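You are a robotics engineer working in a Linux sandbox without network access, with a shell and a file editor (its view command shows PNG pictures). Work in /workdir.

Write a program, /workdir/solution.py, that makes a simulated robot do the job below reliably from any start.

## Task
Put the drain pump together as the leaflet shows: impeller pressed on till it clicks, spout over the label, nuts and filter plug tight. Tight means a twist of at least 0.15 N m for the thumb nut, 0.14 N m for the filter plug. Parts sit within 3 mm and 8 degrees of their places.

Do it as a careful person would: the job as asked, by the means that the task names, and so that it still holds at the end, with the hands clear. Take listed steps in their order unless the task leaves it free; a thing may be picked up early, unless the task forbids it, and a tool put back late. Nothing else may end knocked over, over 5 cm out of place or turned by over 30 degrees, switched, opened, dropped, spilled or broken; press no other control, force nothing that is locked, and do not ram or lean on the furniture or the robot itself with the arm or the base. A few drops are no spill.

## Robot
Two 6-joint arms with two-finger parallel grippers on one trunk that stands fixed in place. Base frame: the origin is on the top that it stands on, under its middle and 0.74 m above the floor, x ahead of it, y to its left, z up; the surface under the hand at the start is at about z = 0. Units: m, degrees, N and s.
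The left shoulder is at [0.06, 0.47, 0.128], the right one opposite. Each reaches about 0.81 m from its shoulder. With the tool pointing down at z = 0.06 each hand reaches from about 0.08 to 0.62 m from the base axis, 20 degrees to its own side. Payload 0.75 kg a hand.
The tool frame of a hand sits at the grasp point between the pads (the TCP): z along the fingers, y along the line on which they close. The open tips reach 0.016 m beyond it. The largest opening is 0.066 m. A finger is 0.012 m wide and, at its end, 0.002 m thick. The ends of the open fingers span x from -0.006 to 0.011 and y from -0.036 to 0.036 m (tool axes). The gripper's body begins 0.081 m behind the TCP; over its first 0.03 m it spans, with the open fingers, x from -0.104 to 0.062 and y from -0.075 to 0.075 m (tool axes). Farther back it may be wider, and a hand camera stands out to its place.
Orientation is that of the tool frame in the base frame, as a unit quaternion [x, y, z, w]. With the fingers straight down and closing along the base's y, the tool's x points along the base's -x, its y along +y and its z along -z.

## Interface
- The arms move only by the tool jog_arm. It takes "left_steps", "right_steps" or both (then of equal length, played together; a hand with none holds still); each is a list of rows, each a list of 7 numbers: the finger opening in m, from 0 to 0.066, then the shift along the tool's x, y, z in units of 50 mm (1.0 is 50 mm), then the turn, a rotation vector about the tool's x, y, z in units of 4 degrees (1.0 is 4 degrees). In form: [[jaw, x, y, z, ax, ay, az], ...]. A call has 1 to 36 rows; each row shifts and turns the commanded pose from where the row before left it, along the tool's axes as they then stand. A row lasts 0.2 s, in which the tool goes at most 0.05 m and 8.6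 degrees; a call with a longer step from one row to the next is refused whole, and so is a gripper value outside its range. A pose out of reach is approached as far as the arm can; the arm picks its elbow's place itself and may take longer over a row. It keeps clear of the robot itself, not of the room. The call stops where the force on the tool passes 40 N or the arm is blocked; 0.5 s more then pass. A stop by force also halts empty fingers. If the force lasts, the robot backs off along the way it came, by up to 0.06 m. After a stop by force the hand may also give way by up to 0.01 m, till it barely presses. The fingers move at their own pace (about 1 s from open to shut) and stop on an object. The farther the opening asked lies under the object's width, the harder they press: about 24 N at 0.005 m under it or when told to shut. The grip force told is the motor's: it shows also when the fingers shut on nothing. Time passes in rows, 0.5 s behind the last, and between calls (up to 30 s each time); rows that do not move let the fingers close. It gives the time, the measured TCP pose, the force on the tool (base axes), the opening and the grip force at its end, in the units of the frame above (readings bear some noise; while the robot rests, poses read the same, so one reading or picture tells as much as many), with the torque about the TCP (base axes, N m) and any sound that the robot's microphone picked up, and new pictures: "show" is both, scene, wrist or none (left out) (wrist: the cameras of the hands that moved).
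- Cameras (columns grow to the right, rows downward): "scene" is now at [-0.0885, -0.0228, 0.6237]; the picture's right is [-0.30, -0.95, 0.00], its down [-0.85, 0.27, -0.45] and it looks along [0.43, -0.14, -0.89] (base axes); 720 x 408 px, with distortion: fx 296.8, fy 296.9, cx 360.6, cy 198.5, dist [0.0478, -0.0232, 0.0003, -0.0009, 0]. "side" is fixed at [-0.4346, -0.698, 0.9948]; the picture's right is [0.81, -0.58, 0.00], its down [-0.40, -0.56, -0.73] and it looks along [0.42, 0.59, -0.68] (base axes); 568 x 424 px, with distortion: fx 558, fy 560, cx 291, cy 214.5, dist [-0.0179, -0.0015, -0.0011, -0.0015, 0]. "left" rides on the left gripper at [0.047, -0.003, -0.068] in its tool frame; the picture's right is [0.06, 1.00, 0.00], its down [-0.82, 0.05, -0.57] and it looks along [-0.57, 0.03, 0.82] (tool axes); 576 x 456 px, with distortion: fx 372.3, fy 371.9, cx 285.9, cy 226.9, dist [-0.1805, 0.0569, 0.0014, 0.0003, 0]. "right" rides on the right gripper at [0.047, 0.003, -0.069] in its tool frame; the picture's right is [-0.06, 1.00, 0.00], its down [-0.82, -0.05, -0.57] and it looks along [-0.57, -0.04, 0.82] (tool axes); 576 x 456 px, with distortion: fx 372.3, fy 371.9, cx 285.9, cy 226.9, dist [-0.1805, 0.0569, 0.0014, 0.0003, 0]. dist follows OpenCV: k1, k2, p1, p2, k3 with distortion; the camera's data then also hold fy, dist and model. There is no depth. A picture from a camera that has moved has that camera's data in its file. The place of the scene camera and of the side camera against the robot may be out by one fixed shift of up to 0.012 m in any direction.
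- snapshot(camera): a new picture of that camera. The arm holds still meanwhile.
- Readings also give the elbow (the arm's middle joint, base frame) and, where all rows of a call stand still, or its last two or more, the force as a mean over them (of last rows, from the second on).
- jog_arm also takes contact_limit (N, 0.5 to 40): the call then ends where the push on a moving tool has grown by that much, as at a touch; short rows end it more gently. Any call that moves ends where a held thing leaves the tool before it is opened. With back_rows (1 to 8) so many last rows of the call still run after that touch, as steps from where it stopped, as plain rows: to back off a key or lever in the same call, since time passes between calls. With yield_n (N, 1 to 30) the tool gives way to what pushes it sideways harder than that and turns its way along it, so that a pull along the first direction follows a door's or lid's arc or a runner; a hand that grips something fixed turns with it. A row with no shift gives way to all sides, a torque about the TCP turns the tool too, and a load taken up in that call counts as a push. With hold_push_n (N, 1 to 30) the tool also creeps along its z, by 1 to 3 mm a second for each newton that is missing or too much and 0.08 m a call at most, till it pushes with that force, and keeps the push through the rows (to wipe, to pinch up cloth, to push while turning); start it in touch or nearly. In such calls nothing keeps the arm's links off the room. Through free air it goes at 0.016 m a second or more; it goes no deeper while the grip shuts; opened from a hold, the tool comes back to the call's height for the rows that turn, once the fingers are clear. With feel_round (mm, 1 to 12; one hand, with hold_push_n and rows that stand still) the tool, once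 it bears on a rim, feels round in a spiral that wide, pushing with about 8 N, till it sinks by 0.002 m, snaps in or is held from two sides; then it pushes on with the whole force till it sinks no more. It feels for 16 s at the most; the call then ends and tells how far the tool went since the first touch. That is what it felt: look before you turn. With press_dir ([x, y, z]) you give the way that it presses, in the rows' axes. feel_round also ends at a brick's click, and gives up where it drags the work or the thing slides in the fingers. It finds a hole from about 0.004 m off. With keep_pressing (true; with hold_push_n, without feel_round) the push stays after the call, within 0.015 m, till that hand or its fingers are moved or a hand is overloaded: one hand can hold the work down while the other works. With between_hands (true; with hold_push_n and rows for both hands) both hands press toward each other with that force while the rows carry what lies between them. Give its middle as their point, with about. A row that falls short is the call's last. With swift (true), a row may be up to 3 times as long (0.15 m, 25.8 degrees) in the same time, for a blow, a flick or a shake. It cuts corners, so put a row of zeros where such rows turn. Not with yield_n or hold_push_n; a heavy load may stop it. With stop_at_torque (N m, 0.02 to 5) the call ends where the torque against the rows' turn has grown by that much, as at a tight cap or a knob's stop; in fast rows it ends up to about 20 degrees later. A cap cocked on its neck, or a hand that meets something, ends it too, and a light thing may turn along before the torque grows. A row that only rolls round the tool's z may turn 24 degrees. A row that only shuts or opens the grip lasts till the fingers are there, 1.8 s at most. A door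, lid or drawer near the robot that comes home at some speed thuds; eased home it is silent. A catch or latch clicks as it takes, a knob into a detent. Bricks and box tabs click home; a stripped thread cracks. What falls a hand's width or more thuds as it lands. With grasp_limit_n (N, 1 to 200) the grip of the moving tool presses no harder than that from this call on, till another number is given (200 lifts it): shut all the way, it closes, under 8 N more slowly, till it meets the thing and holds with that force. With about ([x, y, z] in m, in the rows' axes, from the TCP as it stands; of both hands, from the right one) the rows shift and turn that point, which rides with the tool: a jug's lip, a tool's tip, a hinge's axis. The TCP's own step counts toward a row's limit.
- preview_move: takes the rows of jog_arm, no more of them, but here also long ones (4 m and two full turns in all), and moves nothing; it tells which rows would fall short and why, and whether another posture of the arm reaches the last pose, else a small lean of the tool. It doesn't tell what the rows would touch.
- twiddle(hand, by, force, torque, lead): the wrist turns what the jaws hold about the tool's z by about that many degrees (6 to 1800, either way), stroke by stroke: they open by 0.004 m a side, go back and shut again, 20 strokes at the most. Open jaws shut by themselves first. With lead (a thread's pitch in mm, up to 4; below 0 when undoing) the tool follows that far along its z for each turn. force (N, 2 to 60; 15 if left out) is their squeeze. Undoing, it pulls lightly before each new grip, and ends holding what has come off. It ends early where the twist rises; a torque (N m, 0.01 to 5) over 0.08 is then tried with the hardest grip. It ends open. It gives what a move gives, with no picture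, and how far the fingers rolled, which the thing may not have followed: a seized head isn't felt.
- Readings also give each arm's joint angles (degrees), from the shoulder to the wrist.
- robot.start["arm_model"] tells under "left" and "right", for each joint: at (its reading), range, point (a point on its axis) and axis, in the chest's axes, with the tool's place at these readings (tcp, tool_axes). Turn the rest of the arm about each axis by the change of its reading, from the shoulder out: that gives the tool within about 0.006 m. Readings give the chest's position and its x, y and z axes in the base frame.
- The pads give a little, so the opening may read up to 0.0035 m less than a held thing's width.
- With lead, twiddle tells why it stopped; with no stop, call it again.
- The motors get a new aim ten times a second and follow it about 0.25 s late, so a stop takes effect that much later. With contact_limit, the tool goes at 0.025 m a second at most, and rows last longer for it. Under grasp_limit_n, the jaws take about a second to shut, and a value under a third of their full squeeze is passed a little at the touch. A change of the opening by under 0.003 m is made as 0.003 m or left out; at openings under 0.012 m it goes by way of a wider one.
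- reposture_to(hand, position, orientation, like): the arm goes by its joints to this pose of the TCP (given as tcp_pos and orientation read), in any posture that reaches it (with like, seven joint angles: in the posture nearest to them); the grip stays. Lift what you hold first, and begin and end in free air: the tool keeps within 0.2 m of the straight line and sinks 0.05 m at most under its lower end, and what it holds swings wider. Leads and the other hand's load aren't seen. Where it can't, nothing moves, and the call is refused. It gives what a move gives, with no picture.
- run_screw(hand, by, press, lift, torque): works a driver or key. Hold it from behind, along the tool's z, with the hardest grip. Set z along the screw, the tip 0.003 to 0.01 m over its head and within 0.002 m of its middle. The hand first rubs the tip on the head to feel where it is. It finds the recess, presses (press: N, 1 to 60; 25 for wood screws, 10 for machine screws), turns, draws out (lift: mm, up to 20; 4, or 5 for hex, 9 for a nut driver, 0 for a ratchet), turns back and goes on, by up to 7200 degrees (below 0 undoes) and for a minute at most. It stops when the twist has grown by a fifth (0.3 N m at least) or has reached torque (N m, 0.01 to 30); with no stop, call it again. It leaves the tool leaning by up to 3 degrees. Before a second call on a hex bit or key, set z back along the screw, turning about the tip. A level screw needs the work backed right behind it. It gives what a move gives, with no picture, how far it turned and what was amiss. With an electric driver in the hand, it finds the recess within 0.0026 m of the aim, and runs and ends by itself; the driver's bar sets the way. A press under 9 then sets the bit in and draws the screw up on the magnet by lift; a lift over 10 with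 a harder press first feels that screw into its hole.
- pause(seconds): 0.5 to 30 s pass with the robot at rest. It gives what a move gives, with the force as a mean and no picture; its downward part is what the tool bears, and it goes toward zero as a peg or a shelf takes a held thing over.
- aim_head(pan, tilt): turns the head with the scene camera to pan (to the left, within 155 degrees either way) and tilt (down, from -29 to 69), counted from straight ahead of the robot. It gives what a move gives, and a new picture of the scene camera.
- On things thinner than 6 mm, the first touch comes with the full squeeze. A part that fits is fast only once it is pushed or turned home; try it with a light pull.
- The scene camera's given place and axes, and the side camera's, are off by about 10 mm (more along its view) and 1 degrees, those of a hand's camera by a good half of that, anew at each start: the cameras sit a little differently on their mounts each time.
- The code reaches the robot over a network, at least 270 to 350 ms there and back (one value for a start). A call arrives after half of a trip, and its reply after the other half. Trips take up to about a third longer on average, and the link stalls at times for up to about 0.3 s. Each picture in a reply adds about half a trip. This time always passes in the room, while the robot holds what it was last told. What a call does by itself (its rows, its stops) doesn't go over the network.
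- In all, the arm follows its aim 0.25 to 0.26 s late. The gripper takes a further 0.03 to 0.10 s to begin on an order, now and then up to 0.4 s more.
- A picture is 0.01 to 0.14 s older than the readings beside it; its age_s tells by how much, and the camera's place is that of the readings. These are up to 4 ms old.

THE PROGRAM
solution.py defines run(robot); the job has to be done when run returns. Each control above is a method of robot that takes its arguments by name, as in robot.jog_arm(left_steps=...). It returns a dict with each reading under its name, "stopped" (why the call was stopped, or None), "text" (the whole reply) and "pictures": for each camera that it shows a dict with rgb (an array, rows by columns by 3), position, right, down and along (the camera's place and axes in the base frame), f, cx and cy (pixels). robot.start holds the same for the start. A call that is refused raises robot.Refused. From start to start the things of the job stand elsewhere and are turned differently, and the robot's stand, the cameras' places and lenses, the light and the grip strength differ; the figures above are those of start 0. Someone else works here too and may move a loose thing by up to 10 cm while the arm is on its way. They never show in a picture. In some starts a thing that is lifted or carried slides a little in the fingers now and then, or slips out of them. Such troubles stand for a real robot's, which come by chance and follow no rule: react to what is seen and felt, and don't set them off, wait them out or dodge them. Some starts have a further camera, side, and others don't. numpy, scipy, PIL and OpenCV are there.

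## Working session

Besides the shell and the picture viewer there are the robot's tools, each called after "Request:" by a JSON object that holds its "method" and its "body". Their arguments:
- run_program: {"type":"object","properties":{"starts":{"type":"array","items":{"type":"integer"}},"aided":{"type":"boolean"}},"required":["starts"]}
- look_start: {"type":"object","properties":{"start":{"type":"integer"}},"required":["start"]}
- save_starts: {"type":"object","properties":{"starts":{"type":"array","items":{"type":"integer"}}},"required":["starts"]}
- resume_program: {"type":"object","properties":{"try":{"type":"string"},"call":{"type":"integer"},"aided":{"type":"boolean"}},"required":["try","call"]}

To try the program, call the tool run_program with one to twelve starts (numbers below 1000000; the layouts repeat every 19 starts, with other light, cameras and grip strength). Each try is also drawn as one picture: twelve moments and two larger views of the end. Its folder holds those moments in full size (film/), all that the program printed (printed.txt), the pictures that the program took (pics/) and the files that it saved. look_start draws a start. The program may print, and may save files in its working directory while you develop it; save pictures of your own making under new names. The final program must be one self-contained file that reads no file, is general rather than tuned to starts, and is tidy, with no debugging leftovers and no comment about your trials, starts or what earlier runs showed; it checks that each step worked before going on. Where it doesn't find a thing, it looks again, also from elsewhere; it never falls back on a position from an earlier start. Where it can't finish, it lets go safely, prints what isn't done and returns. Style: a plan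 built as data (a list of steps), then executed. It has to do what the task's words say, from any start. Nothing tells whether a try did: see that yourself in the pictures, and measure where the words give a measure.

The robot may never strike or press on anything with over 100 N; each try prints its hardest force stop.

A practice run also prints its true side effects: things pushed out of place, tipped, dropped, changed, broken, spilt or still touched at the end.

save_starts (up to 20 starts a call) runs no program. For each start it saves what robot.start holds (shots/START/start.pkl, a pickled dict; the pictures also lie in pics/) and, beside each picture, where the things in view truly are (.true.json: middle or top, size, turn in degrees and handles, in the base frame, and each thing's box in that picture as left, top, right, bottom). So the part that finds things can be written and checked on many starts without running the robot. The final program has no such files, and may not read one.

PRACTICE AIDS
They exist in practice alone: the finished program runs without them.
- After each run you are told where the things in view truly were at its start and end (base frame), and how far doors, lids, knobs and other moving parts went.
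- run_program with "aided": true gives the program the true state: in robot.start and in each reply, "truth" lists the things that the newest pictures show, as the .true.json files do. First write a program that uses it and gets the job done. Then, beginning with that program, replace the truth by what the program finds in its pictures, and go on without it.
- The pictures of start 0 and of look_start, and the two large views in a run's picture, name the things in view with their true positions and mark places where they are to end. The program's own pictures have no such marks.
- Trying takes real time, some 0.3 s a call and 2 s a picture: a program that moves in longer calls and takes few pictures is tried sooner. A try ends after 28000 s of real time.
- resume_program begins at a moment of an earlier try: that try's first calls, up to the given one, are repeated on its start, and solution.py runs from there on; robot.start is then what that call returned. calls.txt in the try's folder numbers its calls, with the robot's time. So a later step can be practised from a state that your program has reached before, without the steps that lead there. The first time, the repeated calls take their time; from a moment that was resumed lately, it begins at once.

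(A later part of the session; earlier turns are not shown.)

```bash
cd /workdir && cat src/30_things.py src/40_filter.py src/50_arm.py src/60_hand.py
```

```text
# ---------------------------------------------------------------- the things, in mm

@dataclass(eq=False)
class Shape:
    solids: list
    height: float
    radius: float
    period: float = 0.0            # of its symmetry about z; 0 if it is round
    rests: tuple = (0.0,)          # heights over its board at which it may lie
    stand: Tube = None             # the room that its stand takes up on the board


# The motor's frame: x from the label to the coil, y along the studs, z up from the table.
FLANGE = 55.0
SPIGOT_TOP = 59.6
STUD_SPAN = 47.0
STUD_TOP = 87.0
MOTOR_FLANGE = Block((-37.1, -60.2, 49.3), (37.1, 60.2, FLANGE), "dark")
MOTOR_BASE = Block((-55, -74.9, 0.3), (55, 74.9, 4.3), "grey", pitch=5, weight=0.5)
MOTOR = Shape([
    MOTOR_FLANGE,
    MOTOR_BASE,
    Tube(26.08, FLANGE, SPIGOT_TOP, "any", bore=22.35, weight=0.7),
    Spot(10.77, FLANGE),
    Tube(3.0, FLANGE, STUD_TOP - 1, "any", at=(0, STUD_SPAN), weight=0.2),
    Tube(3.0, FLANGE, STUD_TOP - 1, "any", at=(0, -STUD_SPAN), weight=0.2),
    Block((-32, -33.4, 4), (30, 33.4, 49.3), "any", weight=0),
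    Block((30, -25.8, 7), (50, 25.8, 37), "orange", pitch=2.5, weight=0.5),
], STUD_TOP, 70, 360 * DEG)

BOARD_TOP = 11.0
BOARD_HALF = 98.9
BOARD = Shape([Block((-BOARD_HALF, -BOARD_HALF, 3), (BOARD_HALF, BOARD_HALF, BOARD_TOP), "pale blue", pitch=5)],
              BOARD_TOP, 140, 90 * DEG)

ROTOR = Shape([Tube(9.85, 0, 26, "dark", face="light"), Tube(4.0, 26, 58.5, "any", weight=0.5), Spot(2.9, 60, cue="any", weight=3)],
              60, 10, stand=Tube(17, 0, 11, "any"))
PLATE = Shape([Tube(21.5, 0, 4, "light"), Tube(10.45, 4, 13, "yellow"), Spot(4.4, 13)], 13, 21.5)
SEAL = Shape([Tube(9.35, 0, 9, "blue"), Spot(4.25, 9, weight=0.5)], 9, 9.5)
IMPELLER = Shape([Tube(8.5, 0, 13.5, "yellow")]
                 + [Placed(Block((8.5, -1.29, 2), (19, 1.29, 11.3), "yellow", pitch=2.2), upright((0, 0, 0), k * 90 * DEG))
                    for k in range(4)], 14, 19, 90 * DEG)
GASKET = Shape([Tube(34.5, 0, 6, "red", bore=27.1)], 6, 34.5, rests=(8.0, 0.0), stand=Tube(38, 0, 6.5, "any"))

EAR_TOP = 6.6
NECK_TOP = 66.0
SPOUT = frame((0, 0, 23.7), rotation((0, -90 * DEG, 0)))
HOUSING = Shape([
    Tube(34.7, 2, 5.4, "white", weight=0.5),
    Tube(28.7, 5.4, 43.65, "white"),
    Tube(20.1, 43.65, NECK_TOP, "white"),
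    Spot(15.43, NECK_TOP, weight=2),
    Block((-11.1, 31, 2), (11.1, 62, EAR_TOP), "white"),
    Block((-11.1, -62, 2), (11.1, -31, EAR_TOP), "white"),
    Spot(3.5, EAR_TOP, (0, STUD_SPAN), weight=2),
    Spot(3.5, EAR_TOP, (0, -STUD_SPAN), weight=2),
    Placed(Tube(10.65, 28, 56.5, "white"), SPOUT),
    Placed(Spot(7.6, 56.5, weight=2), SPOUT),
], NECK_TOP, 63, 360 * DEG)
NUT = Shape([Tube(12.0, 4.9, 14.85, "yellow"), Spot(2.9, 14.85, cue="any", weight=2), Tube(7, 0, 4.9, "any", weight=0)], 15, 12.5)
PLUG = Shape([Tube(21.5, 26.5, 41.2, "teal"), Tube(14.5, 0, 26.5, "any", weight=0)], 42, 22,
             rests=(4.0, 0.0), stand=Tube(20, 0, 29, "any"))

TIP = 15.7       # how far the fingertips reach beyond the TCP
PAD = 3.8        # the middle of the fingertips along the tool's x
WIDEST = 66.0


class Fingers:
    """Both fingers as a solid in the tool's frame."""

    def __init__(self, opening):
        self.opening = opening

    def holds(self, points, margin):
        x, y, up = points[..., 0], np.abs(points[..., 1]) - self.opening / 2, TIP - points[..., 2]
        return np.min([up, x + 1.15 + 0.35 * up, 8.8 + 0.2 * up - x, y - 0.1 * up, 1.6 + 0.44 * up - y], axis=0) > -margin


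def finger_outline(opening):
    """The edges of both fingers in the tool's frame."""
    runs = []
    for side in (1, -1):
        for start, end, outward, count in (
                ((-1.15, 0, TIP), (-16.85, 4.4, -30), (-1, -1, 0), 22),
                ((-1.15, 0, TIP), (8.8, 0, TIP), (0, -1, 0.3), 7),
                ((8.8, 1.6, TIP), (17.86, 21.9, -30), (1, 0.3, 0), 22)):
            points = (np.linspace(start, end, count + 2)[1:-1] + (0, opening / 2, 0)) * (1, side, 1)
            runs.append((points, np.tile(unit(points[-1] - points[0]), (count, 1)),
                         np.tile(np.multiply(outward, (1, side, 1)), (count, 1)),
                         np.tile(CUES["dark"], (count, 1)), np.ones(count)))
    return Outline(*(np.concatenate(column) for column in zip(*runs)))


def hand_hull(opening):
    """Points on the outside of the fingers and under the gripper's body, in the tool's frame."""
    fingers = [(x, side * (opening / 2 + y), TIP - up) for up in range(0, 72, 4) for side in (1, -1)
               for x in np.linspace(-1.2 - 0.42 * up, 8.8 + 0.3 * up, 4) for y in (0.1 * up, 1.6 + 0.44 * up)]
    body = [(x, y, -81) for x in np.linspace(-104, 62, 12) for y in np.linspace(-75, 75, 11)]
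    return np.array(fingers + body)


def finger_shadows(opening):
    """Each finger's silhouette from the hand's camera, as a polygon in the tool's frame."""
    corners = np.array([(-30, 8, -66), (-16.85, 4.4, -30), (-1.15, 0, TIP), (8.8, 0, TIP), (8.8, 1.6, TIP),
                        (13.3, 11.8, -7), (17.9, 21.9, -30), (27, 28, -38), (24, 45, -45), (0, 70, -60)])
    dense = np.concatenate([np.linspace(a, b, 5) for a, b in zip(corners, corners[1:])])
    return [(dense + (0, opening / 2, 0)) * (1, side, 1) for side in (1, -1)]


# ---------------------------------------------------------------- what is known

class Belief:
    """A Kalman filter over named groups of numbers."""

    def __init__(self):
        self.mean, self.covariance, self.slices = np.zeros(0), np.zeros((0, 0)), {}

    def __getitem__(self, name):
        return self.mean[self.slices[name]]

    def start(self, name, mean, deviations):
        """Sets a group anew, apart from all others."""
        if name not in self.slices:
            self.slices[name] = slice(len(self.mean), len(self.mean) + len(mean))
            self.mean, self.covariance = np.pad(self.mean, (0, len(mean))), np.pad(self.covariance, (0, len(mean)))
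        self.fade(name, 0.0, deviations)
        self.mean[self.slices[name]] = mean

    def fade(self, name, keep, deviations):
        """Lets a group drift toward zero, where it scatters by `deviations`."""
        group = self.slices[name]
        self.mean[group] *= keep
        self.covariance[group] *= keep
        self.covariance[:, group] *= keep
        self.loosen(name, np.sqrt(1 - keep ** 2) * np.asarray(deviations))

    def loosen(self, name, deviations):
        group = self.slices[name]
        self.covariance[group, group] += np.diag(np.square(deviations))

    def expect(self, pose_now, names, radius):
        """What a camera should see of a thing of this radius: the pose that `pose_now()` makes of the
        named groups, its covariance with what blurred edges add, and its slopes."""
        pose, slopes = pose_now(), np.zeros((6, len(self.mean)))
        back = inverse(pose)
        for index in np.concatenate([np.arange(len(self.mean))[self.slices[name]] for name in names]):
            self.mean[index] += 1e-5
            change = back @ pose_now()
            self.mean[index] -= 1e-5
            slopes[:, index] = change[(0, 1, 2, 2, 0, 1), (3, 3, 3, 1, 2, 0)] / 1e-5
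        blur = 0.0008 * np.linalg.norm(pose[:3, 3])
        noise = spread(blur, blur, blur, blur / radius / DEG, blur / radius / DEG)
        noise[:3, :3] += np.outer(back[:3, 3], back[:3, 3]) * (blur / radius) ** 2
        return pose, slopes @ self.covariance @ slopes.T + noise, slopes

    def learn(self, expectation, match):
        """Takes in a match that was found with this expectation as its prior."""
        pose, covariance, slopes = expectation
        gain = self.covariance @ slopes.T @ np.linalg.inv(covariance)
        after = np.linalg.inv(np.linalg.inv(covariance) + match.information)
        self.mean += gain @ unstep(inverse(pose) @ match.pose)
        self.covariance -= gain @ (covariance - after) @ gain.T


# ---------------------------------------------------------------- the arms

class Trouble(Exception):
    """A step did not go as it should."""


class Link:
    """The robot, its latest readings and what it has heard."""

    def __init__(self, robot):
        self.robot, self.reply, self.listeners, self.sounds = robot, robot.start, [], []

    def call(self, control, **arguments):
        try:
            reply = getattr(self.robot, control)(**arguments)
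        except self.robot.Refused as refusal:
            raise Trouble(f"{control} was refused: {refusal}") from refusal
        self.reply = {**self.reply, **reply}
        self.sounds += [text for text in reply["text"].splitlines() if text.startswith("heard")]
        [note(text) for text in reply["text"].splitlines() if text.startswith(("heard", "stopped", "row"))]  # dev
        for listener in self.listeners:
            listener()
        return self.reply

    def picture(self, camera):
        self.call("pause", seconds=0.5)
        return Picture(self.call("snapshot", camera=camera)["pictures"][camera])


class Arm:
    """One arm in terms of its motors' angles. It aims beyond each joint's goal by what friction will hold back."""

    JOINTS = [0, 1, 3, 4, 5, 6]
    STIFFNESS = 250e3    # of a joint, in N mm a radian
    # How far a joint trails its aim when it moves either way, and how much more for each mm of its level reach.
    TRAIL = {1: np.radians([0.3, 0.3, -0.05, 0.25, 0.35, 0.3]), -1: np.radians([-0.3, -0.1, 0, -0.25, -0.3, -0.3])}
    SAG = {1: np.radians([0, -0.001, 0, 0, 0, 0]), -1: np.radians([0, -0.0046, -0.0036, 0, 0, 0])}

    def __init__(self, link, side):
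        self.link, self.side = link, side
        model = link.reply["arm_model"][side]
        chest = self.read_pose()[:3, 3] - 1000 * np.array(model["tcp"])
        self.zero = np.radians(model["at"])[self.JOINTS]
        self.limits = np.radians(model["range"])[self.JOINTS]
        self.axes = unit(np.array(model["axis"]))[self.JOINTS]
        self.points = 1000 * np.array(model["point"])[self.JOINTS] + chest
        self.home = frame(self.read_pose()[:3, 3], Rotation.from_matrix(np.transpose(model["tool_axes"])).as_matrix())
        self.trail = {way: trail.copy() for way, trail in self.TRAIL.items()}
        self.aim, self.jaw = self.read_pose(), WIDEST
        self.joints = self.read_joints()

    def reading(self, name):
        return self.link.reply[f"{self.side}_{name}"]

    def read_pose(self):
        return frame(1000 * np.array(self.reading("tcp_pos")), Rotation.from_quat(self.reading("orientation")).as_matrix())

    def read_joints(self):
        """The joint angles, made finer by the pose that is read with them."""
        joints = np.radians(self.reading("joint angles"))[self.JOINTS]
        pose, slopes = self.forward(joints)
        weights = 1 / np.array([0.07] * 3 + [8e-4] * 3)
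        system = np.r_[slopes * weights[:, None], np.eye(6) / 6e-4]
        misfit = np.r_[weights * self.gap(pose, self.read_pose()), np.zeros(6)]
        return joints + np.linalg.lstsq(system, misfit, rcond=None)[0]

    @staticmethod
    def gap(pose, goal):
        return np.r_[goal[:3, 3] - pose[:3, 3], rotvec(goal[:3, :3] @ pose[:3, :3].T)]

    def forward(self, joints):
        """The tool's pose and its slopes by the joints."""
        chain, axes, points = np.eye(4), np.empty((6, 3)), np.empty((6, 3))
        for k, (axis, point) in enumerate(zip(self.axes, self.points)):
            axes[k], points[k] = chain[:3, :3] @ axis, carry(chain, point)
            turn = rotation(axis * (joints[k] - self.zero[k]))
            chain = chain @ frame(point - turn @ point, turn)
        pose = chain @ self.home
        return pose, np.r_[np.cross(axes, pose[:3, 3] - points).T, axes.T]

    def solve(self, goal, joints):
        for _ in range(40):
            pose, slopes = self.forward(joints)
            change = np.linalg.lstsq(slopes, self.gap(pose, goal), rcond=None)[0]
            size = np.abs(change).max()
            joints = joints + change * min(1, 0.3 / (size + 1e-12))
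            if size < 1e-4:
                break
        if size > 1e-4 or (joints < self.limits[:, 0]).any() or (joints > self.limits[:, 1]).any():
            raise Trouble(f"the {self.side} arm cannot reach a pose")
        return joints

    def play(self, rows, **options):
        for first in range(0, len(rows), 36):
            stopped = self.link.call("jog_arm", **{f"{self.side}_steps": rows[first:first + 36]}, **options)["stopped"]
            if stopped:
                self.reposture(self.joints)
                raise Trouble(stopped)

    def send(self, aims, **options):
        """Plays commanded poses as rows."""
        rows = []
        for aim in aims:
            for pose in line(self.aim, aim, 48, 8.3 * DEG):
                change, self.aim = unstep(inverse(self.aim) @ pose), pose
                rows.append([self.jaw / 1000, *map(float, change[:3] / 50), *map(float, change[3:] / DEG / 4)])
        self.play(rows, **options)

    def twirl(self, *moves, **options):
        """Plays moves of (opening, roll) that leave all joints but the last one at rest."""
        rows = []
        for self.jaw, roll in moves:
            count = int(abs(roll) / (12.5 * DEG)) + 1
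            rows += [[self.jaw / 1000, 0, 0, 0, 0, 0, float(roll / count / DEG / 4)]] * count
            self.aim = self.aim @ upright((0, 0, 0), roll)
        self.play(rows, **options)

    def twist(self):
        """The torque against a clockwise roll, in N m."""
        return -self.read_pose()[:3, 2] @ self.reading("wrist_torque")

    def aim_for(self, joints, ways=0, push=0.0):
        """The pose to command, so that joints moving these ways end at these angles and push down with this force."""
        levers = self.forward(joints)[1][2]
        ahead, back = (self.trail[way] + self.SAG[way] * np.abs(levers) for way in (1, -1))
        return self.forward(joints + (ahead + back) / 2 + ways * (ahead - back) / 2 - push * levers / self.STIFFNESS)[0]

    def follow(self, path, learn=True, push=0.0):
        """Takes the joints along a path. In free air it learns from where they end how far they trail."""
        start, aims = self.joints, []
        goal, turned, ways = start, start, np.zeros(6)
        for joints in path:
            moves = np.abs(joints - goal) > 0.03 * DEG
            turned = np.where(moves & (ways * (joints - goal) < 0), goal, turned)
            ways, goal = np.where(moves, np.sign(joints - goal), ways), np.where(moves, joints, goal)
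            aims.append(self.aim_for(goal, ways, push))
        self.send(aims + aims[-1:])
        trace("follow", self.side, "err", self.gap(self.forward(goal)[0], self.read_pose())[:3], "dq", (self.joints - goal) / DEG, "ways", ways, "F", self.reading("contact_force"))  # dev
        if learn:
            telling = (turned == start) | (np.abs(goal - turned) > 1.5 * DEG)
            for way in (1, -1):
                self.trail[way] += 0.25 * (telling & (ways == way)) * np.clip(goal - self.joints, -DEG, DEG)

    def reposture(self, joints):
        """Goes by the joints; this also makes the commanded pose known again."""
        self.aim = self.aim_for(joints)
        like = np.array(self.reading("joint angles"))
        like[self.JOINTS] = joints / DEG
        self.link.call("reposture_to", hand=self.side, position=(self.aim[:3, 3] / 1000).tolist(),
                       orientation=Rotation.from_matrix(self.aim[:3, :3]).as_quat().tolist(), like=like.tolist())


DOWN = frame(axes=np.diag([-1.0, 1.0, -1.0]))
PINCH = frame((PAD, 0, TIP - 3))
SLACK = [0.7] * 3 + [0.2 * DEG] * 3


class Hand(Arm):
    """An arm in terms of where its tool truly is, as its camera has shown."""

    def __init__(self, link, belief, side):
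        super().__init__(link, side)
        self.belief = belief
        self.names = self.offsets, self.slack, self.skew = [f"{side} {name}" for name in ("offsets", "slack", "skew")]
        belief.start(self.offsets, np.zeros(6), np.radians([1.5, 1, 1, 2.5, 2.5, 2.5]))
        belief.start(self.slack, np.zeros(6), SLACK)
        belief.start(self.skew, np.zeros(6), [5, 5, 8] + [0.5 * DEG] * 3)
        picture = Picture(link.reply["pictures"][side])
        self.given_mount = inverse(self.read_pose()) @ picture.camera
        self.load, self.hold, self.slip, self.guise = None, np.eye(4), f"{side} slip", f"{side} guise"
        self.quality = 0.0    # with which the load's shape last fitted a picture
        link.listeners.append(self.update)

    def update(self):
        before, self.joints = self.joints, self.read_joints()
        self.belief.fade(self.slack, np.exp(-np.linalg.norm(self.joints - before) / (40 * DEG)), SLACK)

    def pose(self):
        return self.forward(self.joints + self.belief[self.offsets])[0] @ step(self.belief[self.slack])

    def mount(self):
        return self.given_mount @ step(self.belief[self.skew])

    def camera(self):
        return self.pose() @ self.mount()

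    def held(self):
        """The pose of the load in the tool's frame."""
        return PINCH @ step(self.belief[self.slip]) @ inverse(PINCH) @ self.hold

    def take(self, part, hold):
        """Notes a new load. Its guise is the small error with which its shape fits the camera's pictures."""
        self.load, self.hold, self.quality = part, hold, 0.7
        part.lose()
        self.belief.start(self.slip, np.zeros(6), [0.7, 0.3, 0.6, 0.4 * DEG, 0.4 * DEG, 1.5 * DEG])
        tilt = 0.7 / max(part.shape.radius, part.shape.height)
        self.belief.start(self.guise, np.zeros(6), [0.25, 0.25, 0.4, tilt, tilt, 1e-3])

    def let_go(self):
        self.load.last = (self.pose() @ self.held())[:3, 3]
        self.load = None

    def foot(self):
        """The height of the load's foot."""
        return (self.pose() @ self.held())[2, 3]

    def tips(self):
        """The height of the fingertips."""
        return carry(self.pose(), (PAD, 0, TIP))[2]

    def vantage(self, point, distance, yaw=0.0, lean=0.0):
        """The pose from which the camera faces a point; a lean makes it look more steeply down."""
        pose = upright((0, 0, 0), yaw) @ frame(axes=rotation((0, lean, 0))) @ DOWN
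        return shifted(pose, point - carry(pose @ self.given_mount, (0, 0, distance)))

    def opening(self):
        return 1000 * self.reading("grip_width")

    def path(self, poses):
        """The motors' angles for true poses of the tool."""
        offsets, back, path = self.belief[self.offsets], inverse(step(self.belief[self.slack])), [self.joints]
        for pose in poses:
            path.append(self.solve(pose @ back, path[-1] + offsets) - offsets)
        return path[1:]

    def reaches(self, *goals):
        try:
            return bool(self.path(self.route(goals, 60.0)))
        except Trouble:
            return False

    def route(self, goals, stride):
        return [pose for start, goal in zip((self.pose(), *goals), goals) for pose in line(start, goal, stride)]

    def move(self, *goals, stride=25.0, **options):
        self.follow(self.path(self.route(goals, stride)), **options)

    def relax(self):
        """Takes back the push on whatever the tool touches."""
        self.move(self.pose(), learn=False)

    def approach(self, goal, tolerance=0.5, tries=5):
        """Comes down onto a pose, each time from the same side, until it stands close enough."""
        aside = unit(np.cross(UP, goal[:3, 3] - self.points[0]))
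        for _ in range(tries):
            self.move(shifted(goal, 6 * UP + 2 * aside), stride=4)
            self.move(goal, stride=3)
            error = (self.pose() - goal)[:3, 3]
            if np.hypot(*error[:2]) < tolerance and abs(error[2]) < 1 + tolerance:
                break
        note("approach", _ + 1, error)  # dev

    def rise(self, by, stride=8.0):
        self.move(shifted(self.pose(), by * UP), stride=stride, learn=False)

    def grip(self, opening, **options):
        self.jaw = opening
        self.send([self.aim], **options)

    def play(self, rows, **options):
        try:
            super().play(rows, **options)
        finally:
            self.feel_load()

    def feel_load(self):
        if self.load and self.opening() < 1.5:
            name = self.load.name
            self.let_go()
            raise Trouble(f"the {name} has slipped out of the fingers")

    def picture(self):
        """A picture of the hand's camera, with the fingers masked."""
        picture = self.link.picture(self.side)
        self.feel_load()
        self.mask(picture)
        return picture

    def mask(self, picture):
        for shadow in finger_shadows(self.opening()):
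            corners = picture.pixels(carry(inverse(self.mount()), shadow))
            cv2.fillPoly(picture.hidden, [corners.astype(np.int32)], 1.0)
        picture.hidden = cv2.dilate(picture.hidden, np.ones((7, 7)))

    def find_fingers(self, picture):
        """Learns how the camera sits on the hand."""
        picture.hidden[:] = 0
        edges = finger_outline(self.opening())
        expectation = self.belief.expect(lambda: inverse(self.mount()), [self.skew], 60)
        match = locate(picture, lambda pose: edges, *expectation[:2])
        if match.quality > 0.6:
            self.belief.learn(expectation, match)
        self.mask(picture)
        note("fingers", self.side, match.quality, self.belief[self.skew][:3])  # dev
        return match.quality > 0.6
```

```bash
cd /workdir && cat src/70_bench.py; cat dev/hooks.py dev/replay.py dev/rp.py dev/t_scene.py build.py
```

```text
# ---------------------------------------------------------------- finding things

SLIDE = [1.5, 0.3, 2.5, 1 * DEG, 4 * DEG, 3 * DEG]    # how a load may shift in the fingers


class Thing:
    """A thing that stands upright, on the table or on its carrier."""

    def __init__(self, belief, name, shape):
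        self.belief, self.name, self.shape = belief, name, shape
        self.known, self.carrier = False, None
        self.first = self.last = None    # where it was when it was first and last lost sight of

    def names(self):
        return [self.name] + (self.carrier.names() if self.carrier else [])

    def put(self, pose, across, up, yaw, carrier=None):
        """Sets where the thing stands, and how unsure that is in mm and degrees."""
        self.belief.start(self.name, [*pose[:3, 3], yaw_of(pose)], [across, across, up, yaw * DEG])
        self.known, self.carrier = True, carrier

    def doubt(self, across, up, yaw):
        self.belief.loosen(self.name, [across, across, up, yaw * DEG])

    def lose(self):
        self.last, self.known, self.carrier = self.place(), False, None
        self.first = self.last if self.first is None else self.first

    def set_height(self, height):
        self.belief[self.name][2] = height

    def local(self):
        return upright(self.belief[self.name][:3], self.belief[self.name][3])

    def pose(self):
        return self.carrier.pose() @ self.local() if self.carrier else self.local()

    def place(self):
        return self.pose()[:3, 3]


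class Bench:
    """The things of the job, and what the cameras tell of them."""

    def __init__(self, link, belief):
        self.link, self.belief = link, belief
        self.motor = Thing(belief, "motor", MOTOR)
        self.boards = {side: Thing(belief, f"{side} board", BOARD) for side in ("left", "right")}
        self.parts = {}

    def things(self):
        return [thing for thing in (self.motor, *self.parts.values()) if thing.known]

    def stands(self):
        """The stands on the boards, as solids and pose: they are where their parts were first found."""
        return [([part.shape.stand], frame((*(part.place() if part.first is None else part.first)[:2], BOARD_TOP)))
                for part in self.parts.values() if part.shape.stand and (part.known or part.first is not None)]

    def headroom(self):
        """A height that clears everything."""
        return 20 + max([STUD_TOP] + [thing.place()[2] + thing.shape.height for thing in self.things()])

    def crowding(self, points, part):
        """How much other things are in the way of these points."""
        others = [(thing.shape.solids, thing.pose()) for thing in self.things() if thing is not part]
        others += [(solids, pose) for solids, pose in self.stands() if np.linalg.norm((pose[:3, 3] - part.place())[:2]) > 10]
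        return sum(weight * solid.holds(carry(inverse(pose), points), margin).any()
                   for solids, pose in others for solid in solids for margin, weight in ((0, 9), (2, 3), (5, 1)))

    def survey(self, picture):
        """Finds the boards and the motor in a picture of the scene camera."""
        def best(shape, centre, reach, gap, least):
            back = inverse(picture.camera)
            matches = [locate(picture, seen_as(shape.solids), back @ pose, spread(10, 10, 10, 1.2, 6), 3)
                       for pose in sweep(picture, picture.camera, shape, centre, reach, lambda spots: 0, gap)]
            note("survey", np.array([match.score for match in matches]))  # dev
            poses = [picture.camera @ match.pose for match in sorted(matches, key=lambda match: -match.score)
                     if match.score > least]
            return [upright(pose[:3, 3] * (1, 1, 0), yaw_of(pose)) for pose in poses]

        boards = best(BOARD, (250, 0), 450, 5, 0.6)[:2]
        if len(boards) < 2:
            return False
        middle = (boards[0] + boards[1])[:2, 3] / 2
        motors = best(MOTOR, middle, 100, 3, 0.48) or best(MOTOR, middle, 350, 3, 0.48)
        if not motors:
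            return False
        self.motor.put(motors[0], 15, 0.3, 2)
        for board, pose in zip(self.boards.values(), sorted(boards, key=lambda pose: -pose[1, 3])):
            board.put(upright(pose[:3, 3], wrap(yaw_of(pose), BOARD.period)), 15, 0.3, 2)
        return True

    def screens(self, hand, thing):
        """What may hide a thing from the hand's camera."""
        back, place = inverse(hand.camera()), (hand.pose() if thing is hand.load else thing.pose())[:3, 3]
        near = [(other.shape.solids, back @ other.pose()) for other in self.things() if other is not thing
                and np.linalg.norm(other.place() - place) < other.shape.radius + thing.shape.radius + 50]
        near += [(solids, back @ pose) for solids, pose in self.stands() if np.linalg.norm(pose[:3, 3] - place) < 70]
        if thing is hand.load:
            near.append(([Fingers(hand.opening())], inverse(hand.mount())))
        elif hand.load:
            near.append((hand.load.shape.solids, inverse(hand.mount()) @ hand.held()))
        return near

    def observe(self, hand, picture, thing, least=0.45):
        """Looks for a thing where it is expected, and learns from it if it is there."""
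        expectation = self.belief.expect(lambda: inverse(hand.camera()) @ thing.pose(), hand.names + thing.names(),
                                         thing.shape.radius)
        outline = seen_as(thing.shape.solids, self.screens(hand, thing))
        match = locate(picture, outline, *expectation[:2])
        good = match.quality > least and match.seen > 0.12
        show(picture, outline(match.pose), match.pose, f"{thing.name} {match.quality:.2f}")  # dev
        note("see", thing.name, "q", match.quality, "seen", match.seen, "d", unstep(inverse(expectation[0]) @ match.pose) / [1, 1, 1, DEG, DEG, DEG], "" if good else "MISSED")  # dev
        if good:
            self.belief.learn(expectation, match)
        return good

    def track(self, hand, picture, thing):
        """Observes a loose thing that may have been nudged."""
        for across, yaw in ((0.3, 0.2), (3, 2), (10, 6)):
            thing.doubt(across, 0, yaw if thing.shape.period else 0)
            if self.observe(hand, picture, thing, 0.45 if across < 1 else 0.52):
                return True
        return False

    def observe_load(self, hand, picture, least=0.35):
        """Sees how the load sits in the fingers, and whether it has slid there."""
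        shape, picture = hand.load.shape, copy(picture)
        picture.hidden = np.zeros_like(picture.hidden)
        outline = seen_as(shape.solids, self.screens(hand, hand.load))

        def look(belief):
            hand.belief = belief
            expectation = belief.expect(lambda: inverse(hand.mount()) @ hand.held() @ step(belief[hand.guise]),
                                        [hand.skew, hand.slip, hand.guise], shape.radius)
            hand.belief = self.belief
            return expectation, locate(picture, outline, *expectation[:2])

        looser = deepcopy(self.belief)
        looser.loosen(hand.slip, SLIDE)
        (expectation, match), slid = look(self.belief), look(looser)
        note("held", hand.load.name, "q", match.quality, slid[1].quality, "score", match.score, slid[1].score)  # dev
        if match.quality < 0.72 * hand.quality and slid[1].score > match.score + 0.1 and slid[1].quality > least:
            self.belief.loosen(hand.slip, SLIDE)
            expectation, match = slid
        good = match.quality > least
        show(picture, outline(match.pose), match.pose, f"held {match.quality:.2f}")  # dev
        if good:
            self.belief.learn(expectation, match)
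            hand.quality = match.quality
        note("   slip", self.belief[hand.slip] / [1, 1, 1, DEG, DEG, DEG], "guise", self.belief[hand.guise] / [1, 1, 1, DEG, DEG, DEG], "SLID" if match is slid[1] else "", "" if good else "MISSED")  # dev
        return good

    def ground(self, spots):
        """The height at which a thing would lie at these spots."""
        levels = [(board, BOARD.solids[0]) for board in self.boards.values()]
        levels += [(self.motor, MOTOR_BASE), (self.motor, MOTOR_FLANGE)]
        height = np.zeros(np.shape(spots)[:-1])
        for thing, block in levels:
            if thing.known:
                over = (np.abs(carry(inverse(thing.pose()), spots)[..., :2]) < block.high[:2]).all(-1)
                height = np.maximum(height, over * block.high[2])
        return height

    def search(self, hand, picture, part, centre, reach, least=0.5):
        """Looks for a part all over an area."""
        camera, shape = hand.camera(), part.shape
        lift, turn = np.mean(shape.rests), 8 if shape.period else 0.1

        def best(poses):
            matches = [locate(picture, seen_as(shape.solids), inverse(camera) @ pose, spread(4, 4, 1 + lift, 0.7, turn), 3)
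                       for pose in poses]
            note("search", part.name, [f'{m.score:.2f}@{(camera @ m.pose)[:2, 3].round()}' for m in matches][:4])  # dev
            match = max(matches, key=lambda match: match.score)
            pose = camera @ match.pose
            return match.score, np.array([*pose[:2, 3], self.ground(pose[:3, 3]) + lift]), yaw_of(pose)

        taken = [other for other in self.things() if other is not part and other.shape is shape]
        poses = [pose for pose in sweep(picture, camera, shape, centre, reach, lambda spots: self.ground(spots) + lift,
                                        max(3, shape.radius / 9))
                 if all(np.linalg.norm((pose[:3, 3] - other.place())[:2]) > shape.radius for other in taken)]
        if not poses:
            return False
        score, place, yaw = best(poses)
        if shape.period:
            score, place, yaw = best(upright(place, yaw + by) for by in np.arange(0, shape.period, 30 * DEG))
        if score < least:
            return False
        part.put(upright(place, yaw), 6, 0.5 + lift, turn)
        part.known = self.observe(hand, picture, part)
        return part.known

import pickle,time,traceback,os
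np.set_printoptions(precision=2,suppress=True,linewidth=220)
DEV={'calls':[],'shots':0,'out':'.'}
def note(*a):
    with open(DEV['out']+'/log.txt','a') as f: print(f"[{len(DEV['calls'])}]",*[f'{x:.2f}' if isinstance(x,(float,np.floating)) else x for x in a],file=f)
def trace(*a):
    with open(DEV['out']+'/trace.txt','a') as f: print(f"[{len(DEV['calls'])}]",*a,file=f)
class Saver(pickle.Pickler):
    def persistent_id(s,o):
        if isinstance(o,Recorder): return 'robot'
        return s.names.get(id(o))
def checkpoint(job,index):
    with open(f"{DEV['out']}/state_{index}.pkl",'wb') as f:
        p=Saver(f);p.names={id(v):k for k,v in globals().items() if isinstance(v,type) and v.__module__==Saver.__module__ or isinstance(v,Shape)}
        p.dump((job,DEV.get('base',0)+len(DEV['calls'])))
    note('=== step',index,'call',DEV.get('base',0)+len(DEV['calls']),'t',job.link.reply['t'])
def restore(path,robot):
    class U(pickle.Unpickler):
        def persistent_load(s,k): return robot if k=='robot' else globals()[k]
    job,DEV['base']=U(open(path,'rb')).load();print('restored',job.link.reply['t'],robot.start['t']);return job
def overlay(pic,items,scale=1.5,rot=True,text=None):
    im=np.clip((pic.root/16)**2-4,0,255).astype(np.uint8)[:,:,::-1]
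    im=cv2.resize(im,None,fx=scale,fy=scale,interpolation=cv2.INTER_CUBIC)
    for edges,pose in items:
        if not len(edges.points): continue
        px,n,off,st,sh=pic.nearest_edges(edges,pose,2)
        for q,o,s,h,w in zip(px,off,st,sh,edges.weights):
            if h and w: cv2.circle(im,tuple(np.round(((q+.5)*scale-.5)*16).astype(int)),int(11*scale),(0,255,0) if s>.25 and abs(o)<1 else (255,0,255),-1,cv2.LINE_AA,4)
    if rot: im=im[::-1,::-1].copy()
    if text: cv2.putText(im,text,(4,16),0,.5,(255,255,0),1,cv2.LINE_AA)
    return im
def tile(ims,cols,out='/workdir/pics/m.png'):
    h=max(i.shape[0] for i in ims);w=max(i.shape[1] for i in ims)
    W=np.zeros((h*((len(ims)+cols-1)//cols),w*cols,3),np.uint8)
    for k,i in enumerate(ims): W[k//cols*h:k//cols*h+i.shape[0],k%cols*w:k%cols*w+i.shape[1]]=i
    cv2.imwrite(out,W)
def show(pic,edges,pose,text):
    if not hasattr(pic,'items'): pic.items=[];pic.text=f"{len(DEV['calls'])}";pic.n=len(DEV['calls'])
    pic.items.append((edges,pose));pic.text+=' '+text
    cv2.imwrite(f"{DEV['out']}/ov_{pic.n:04d}.jpg",overlay(pic,pic.items,1.25,pic.width<600,pic.text),[1,90])
class Recorder:
    def __init__(s,robot): s.r=robot;s.start=robot.start;s.Refused=robot.Refused
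    def __getattr__(s,name):
        if name.startswith('__'): raise AttributeError(name)
        def call(**k):
            try: reply=getattr(s.r,name)(**k)
            except s.Refused as e:
                DEV['calls'].append((name,k,str(e)));raise
            DEV['calls'].append((name,k,reply));return reply
        return call
def pack(reply):
    if isinstance(reply,str) or not reply.get('pictures'): return reply
    return {**reply,'pictures':{c:{**p,'rgb':cv2.imencode('.png',p['rgb'])[1]} for c,p in reply['pictures'].items()}}
def unpack(reply):
    if isinstance(reply,str) or not reply.get('pictures'): return reply
    return {**reply,'pictures':{c:{**p,'rgb':cv2.imdecode(p['rgb'],1)} for c,p in reply['pictures'].items()}}
def recorded(fn):
    def run(robot):
        try: fn(Recorder(robot))
        except Exception: print(traceback.format_exc())
        pickle.dump((pack(robot.start),[(n,k,pack(r)) for n,k,r in DEV['calls']]),open('rec.pkl','wb'))
    return run
def truth(job,name):
    T=job.link.reply.get('truth',[]);M=[t for t in T if t['name']=='pump motor']
    o=np.array(M[0]['centre'])*[1,1,0] if M else 0
    return ' | '.join(f"TRUE {'rel' if M else 'abs'} {(1000*(np.array(t['centre'])-o))[:2].round()} z {(1000*np.array(t['foot_top_z'])).round()} yaw {t['yaw']} tilt {t['tilt']}" for t in T if name.split()[-1] in t['name'] and 'board' not in t['name'] and not ('nut' in name and t['foot_top_z'][0]<0.012))


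def resumed(path,first,last=99):
    def run(robot):
        job=restore('/workdir/runs/'+path+f'/state_{first}.pkl',robot);job.fittings=FITTINGS
        for index in range(first,min(last+1,len(PLAN))):
            if index>first: checkpoint(job,index)
            if not attempt(job,*PLAN[index]): print('NOT DONE',PLAN[index][0]);return
        checkpoint(job,index+1)
        if last>=len(PLAN): attempt(job,'clear',Job.retire)
    return run
exec(open('/workdir/dev/common.py').read())
import glob,sys
DEV['out']='/tmp/rp';os.makedirs('/tmp/rp',exist_ok=True)
class Done(BaseException): pass
class Fake:
    class Refused(Exception): pass
    def __init__(s,n,stop=10**9):
        s.dir=glob.glob(f'/workdir/runs/{n}' if '_' in str(n) else f'/workdir/runs/{int(n):03d}_*')[0];s.start,s.calls=pickle.load(open(s.dir+'/rec.pkl','rb'));s.start=unpack(s.start);s.i=0;s.stop=stop
    def __getattr__(s,name):
        if name.startswith('__'): raise AttributeError(name)
        def call(**k):
            if s.i>=min(s.stop,len(s.calls)): raise Done()
            n,_,r=s.calls[s.i];s.i+=1
            assert n==name,(s.i,n,name)
            if isinstance(r,str): raise s.Refused(r)
            return unpack(r)
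        return call
def job_at(n,state,call):
    """the job as saved at a checkpoint, with the readings and picture of a later call of run n"""
    f=Fake(n);job=restore(state,Recorder(f))
    for _,_,r in f.calls[:call]:
        if not isinstance(r,str):
            job.link.reply={**job.link.reply,**r}
            for l in job.link.listeners: l()
    data=unpack(f.calls[call-1][2])['pictures'];cam=list(data)[0];p=Picture(data[cam])
    if cam in job.hands: job.hands[cam].mask(p)
    return job,p
# rp.py RUN STOP [grep] : replays a run offline with the present sources
exec(open('/workdir/dev/replay.py').read())
import re
pat=sys.argv[3] if len(sys.argv)>3 else '.'
def note(*a):
    t=f"[{len(DEV['calls'])}] "+' '.join(f'{x:.2f}' if isinstance(x,(float,np.floating)) else str(x) for x in a)
    if re.search(pat,t): print(t[:190])
def checkpoint(*a): pass
for n in sys.argv[1].split(','):
    DEV['calls']=[];t=time.time();print('==',n)
    try: run(Recorder(Fake(n,int(sys.argv[2]))))
    except (Done,AssertionError) as e: print('end',e,round(time.time()-t))
from common import *
ims=[]
for s in range(19):
    d=pickle.load(open(f'../shots/{s}/start.pkl','rb'));pic=Picture(d['pictures']['scene']);back=inverse(pic.camera);items=[];t=time.time()
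    T={t['name']:t for t in json.load(open(f'../shots/{s}/pics/000_scene.true.json'))['things']};out=[]
    for shape,n in((MOTOR,1),):
        ms=[locate(pic,seen_as(shape.solids),back@p,spread(10,10,10,1.2,6),3) for p in sweep(pic,pic.camera,shape,(230,0),400,lambda s:0,3,5)]
        ms.sort(key=lambda m:-m.score);out.append([round(m.score,2) for m in ms])
        for m in ms[:n]:
            w=pic.camera@m.pose;e=min((w[:3,3]-[1000*t['centre'][0],1000*t['centre'][1],0] for k,t in T.items() if 'board' in k or 'motor' in k),key=np.linalg.norm)
            out.append(np.r_[e,yaw_of(w)/DEG].round().astype(int).tolist());items.append((seen_as(shape.solids)(m.pose),m.pose))
    print(s,str(out).replace('np.float64',''),T['pump motor']['yaw']+90,round(time.time()-t,1))
"""build.py [dev [extra.py ...]] -> solution.py"""
import glob,sys,re
dev=len(sys.argv)>1
text=''.join(open(f).read() for f in sorted(glob.glob('/workdir/src/*.py')))
if dev:
    text+='\n'+open('/workdir/dev/hooks.py').read()+''.join(open(f).read() for f in sys.argv[2:])+'\nrun=recorded(run)\n'
else:
    text=''.join(l for l in text.splitlines(True) if not l.rstrip().endswith('# dev'))
compile(text,'solution.py','exec')
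open('/workdir/solution.py','w').write(text);print(len(text.splitlines()),'lines')
```

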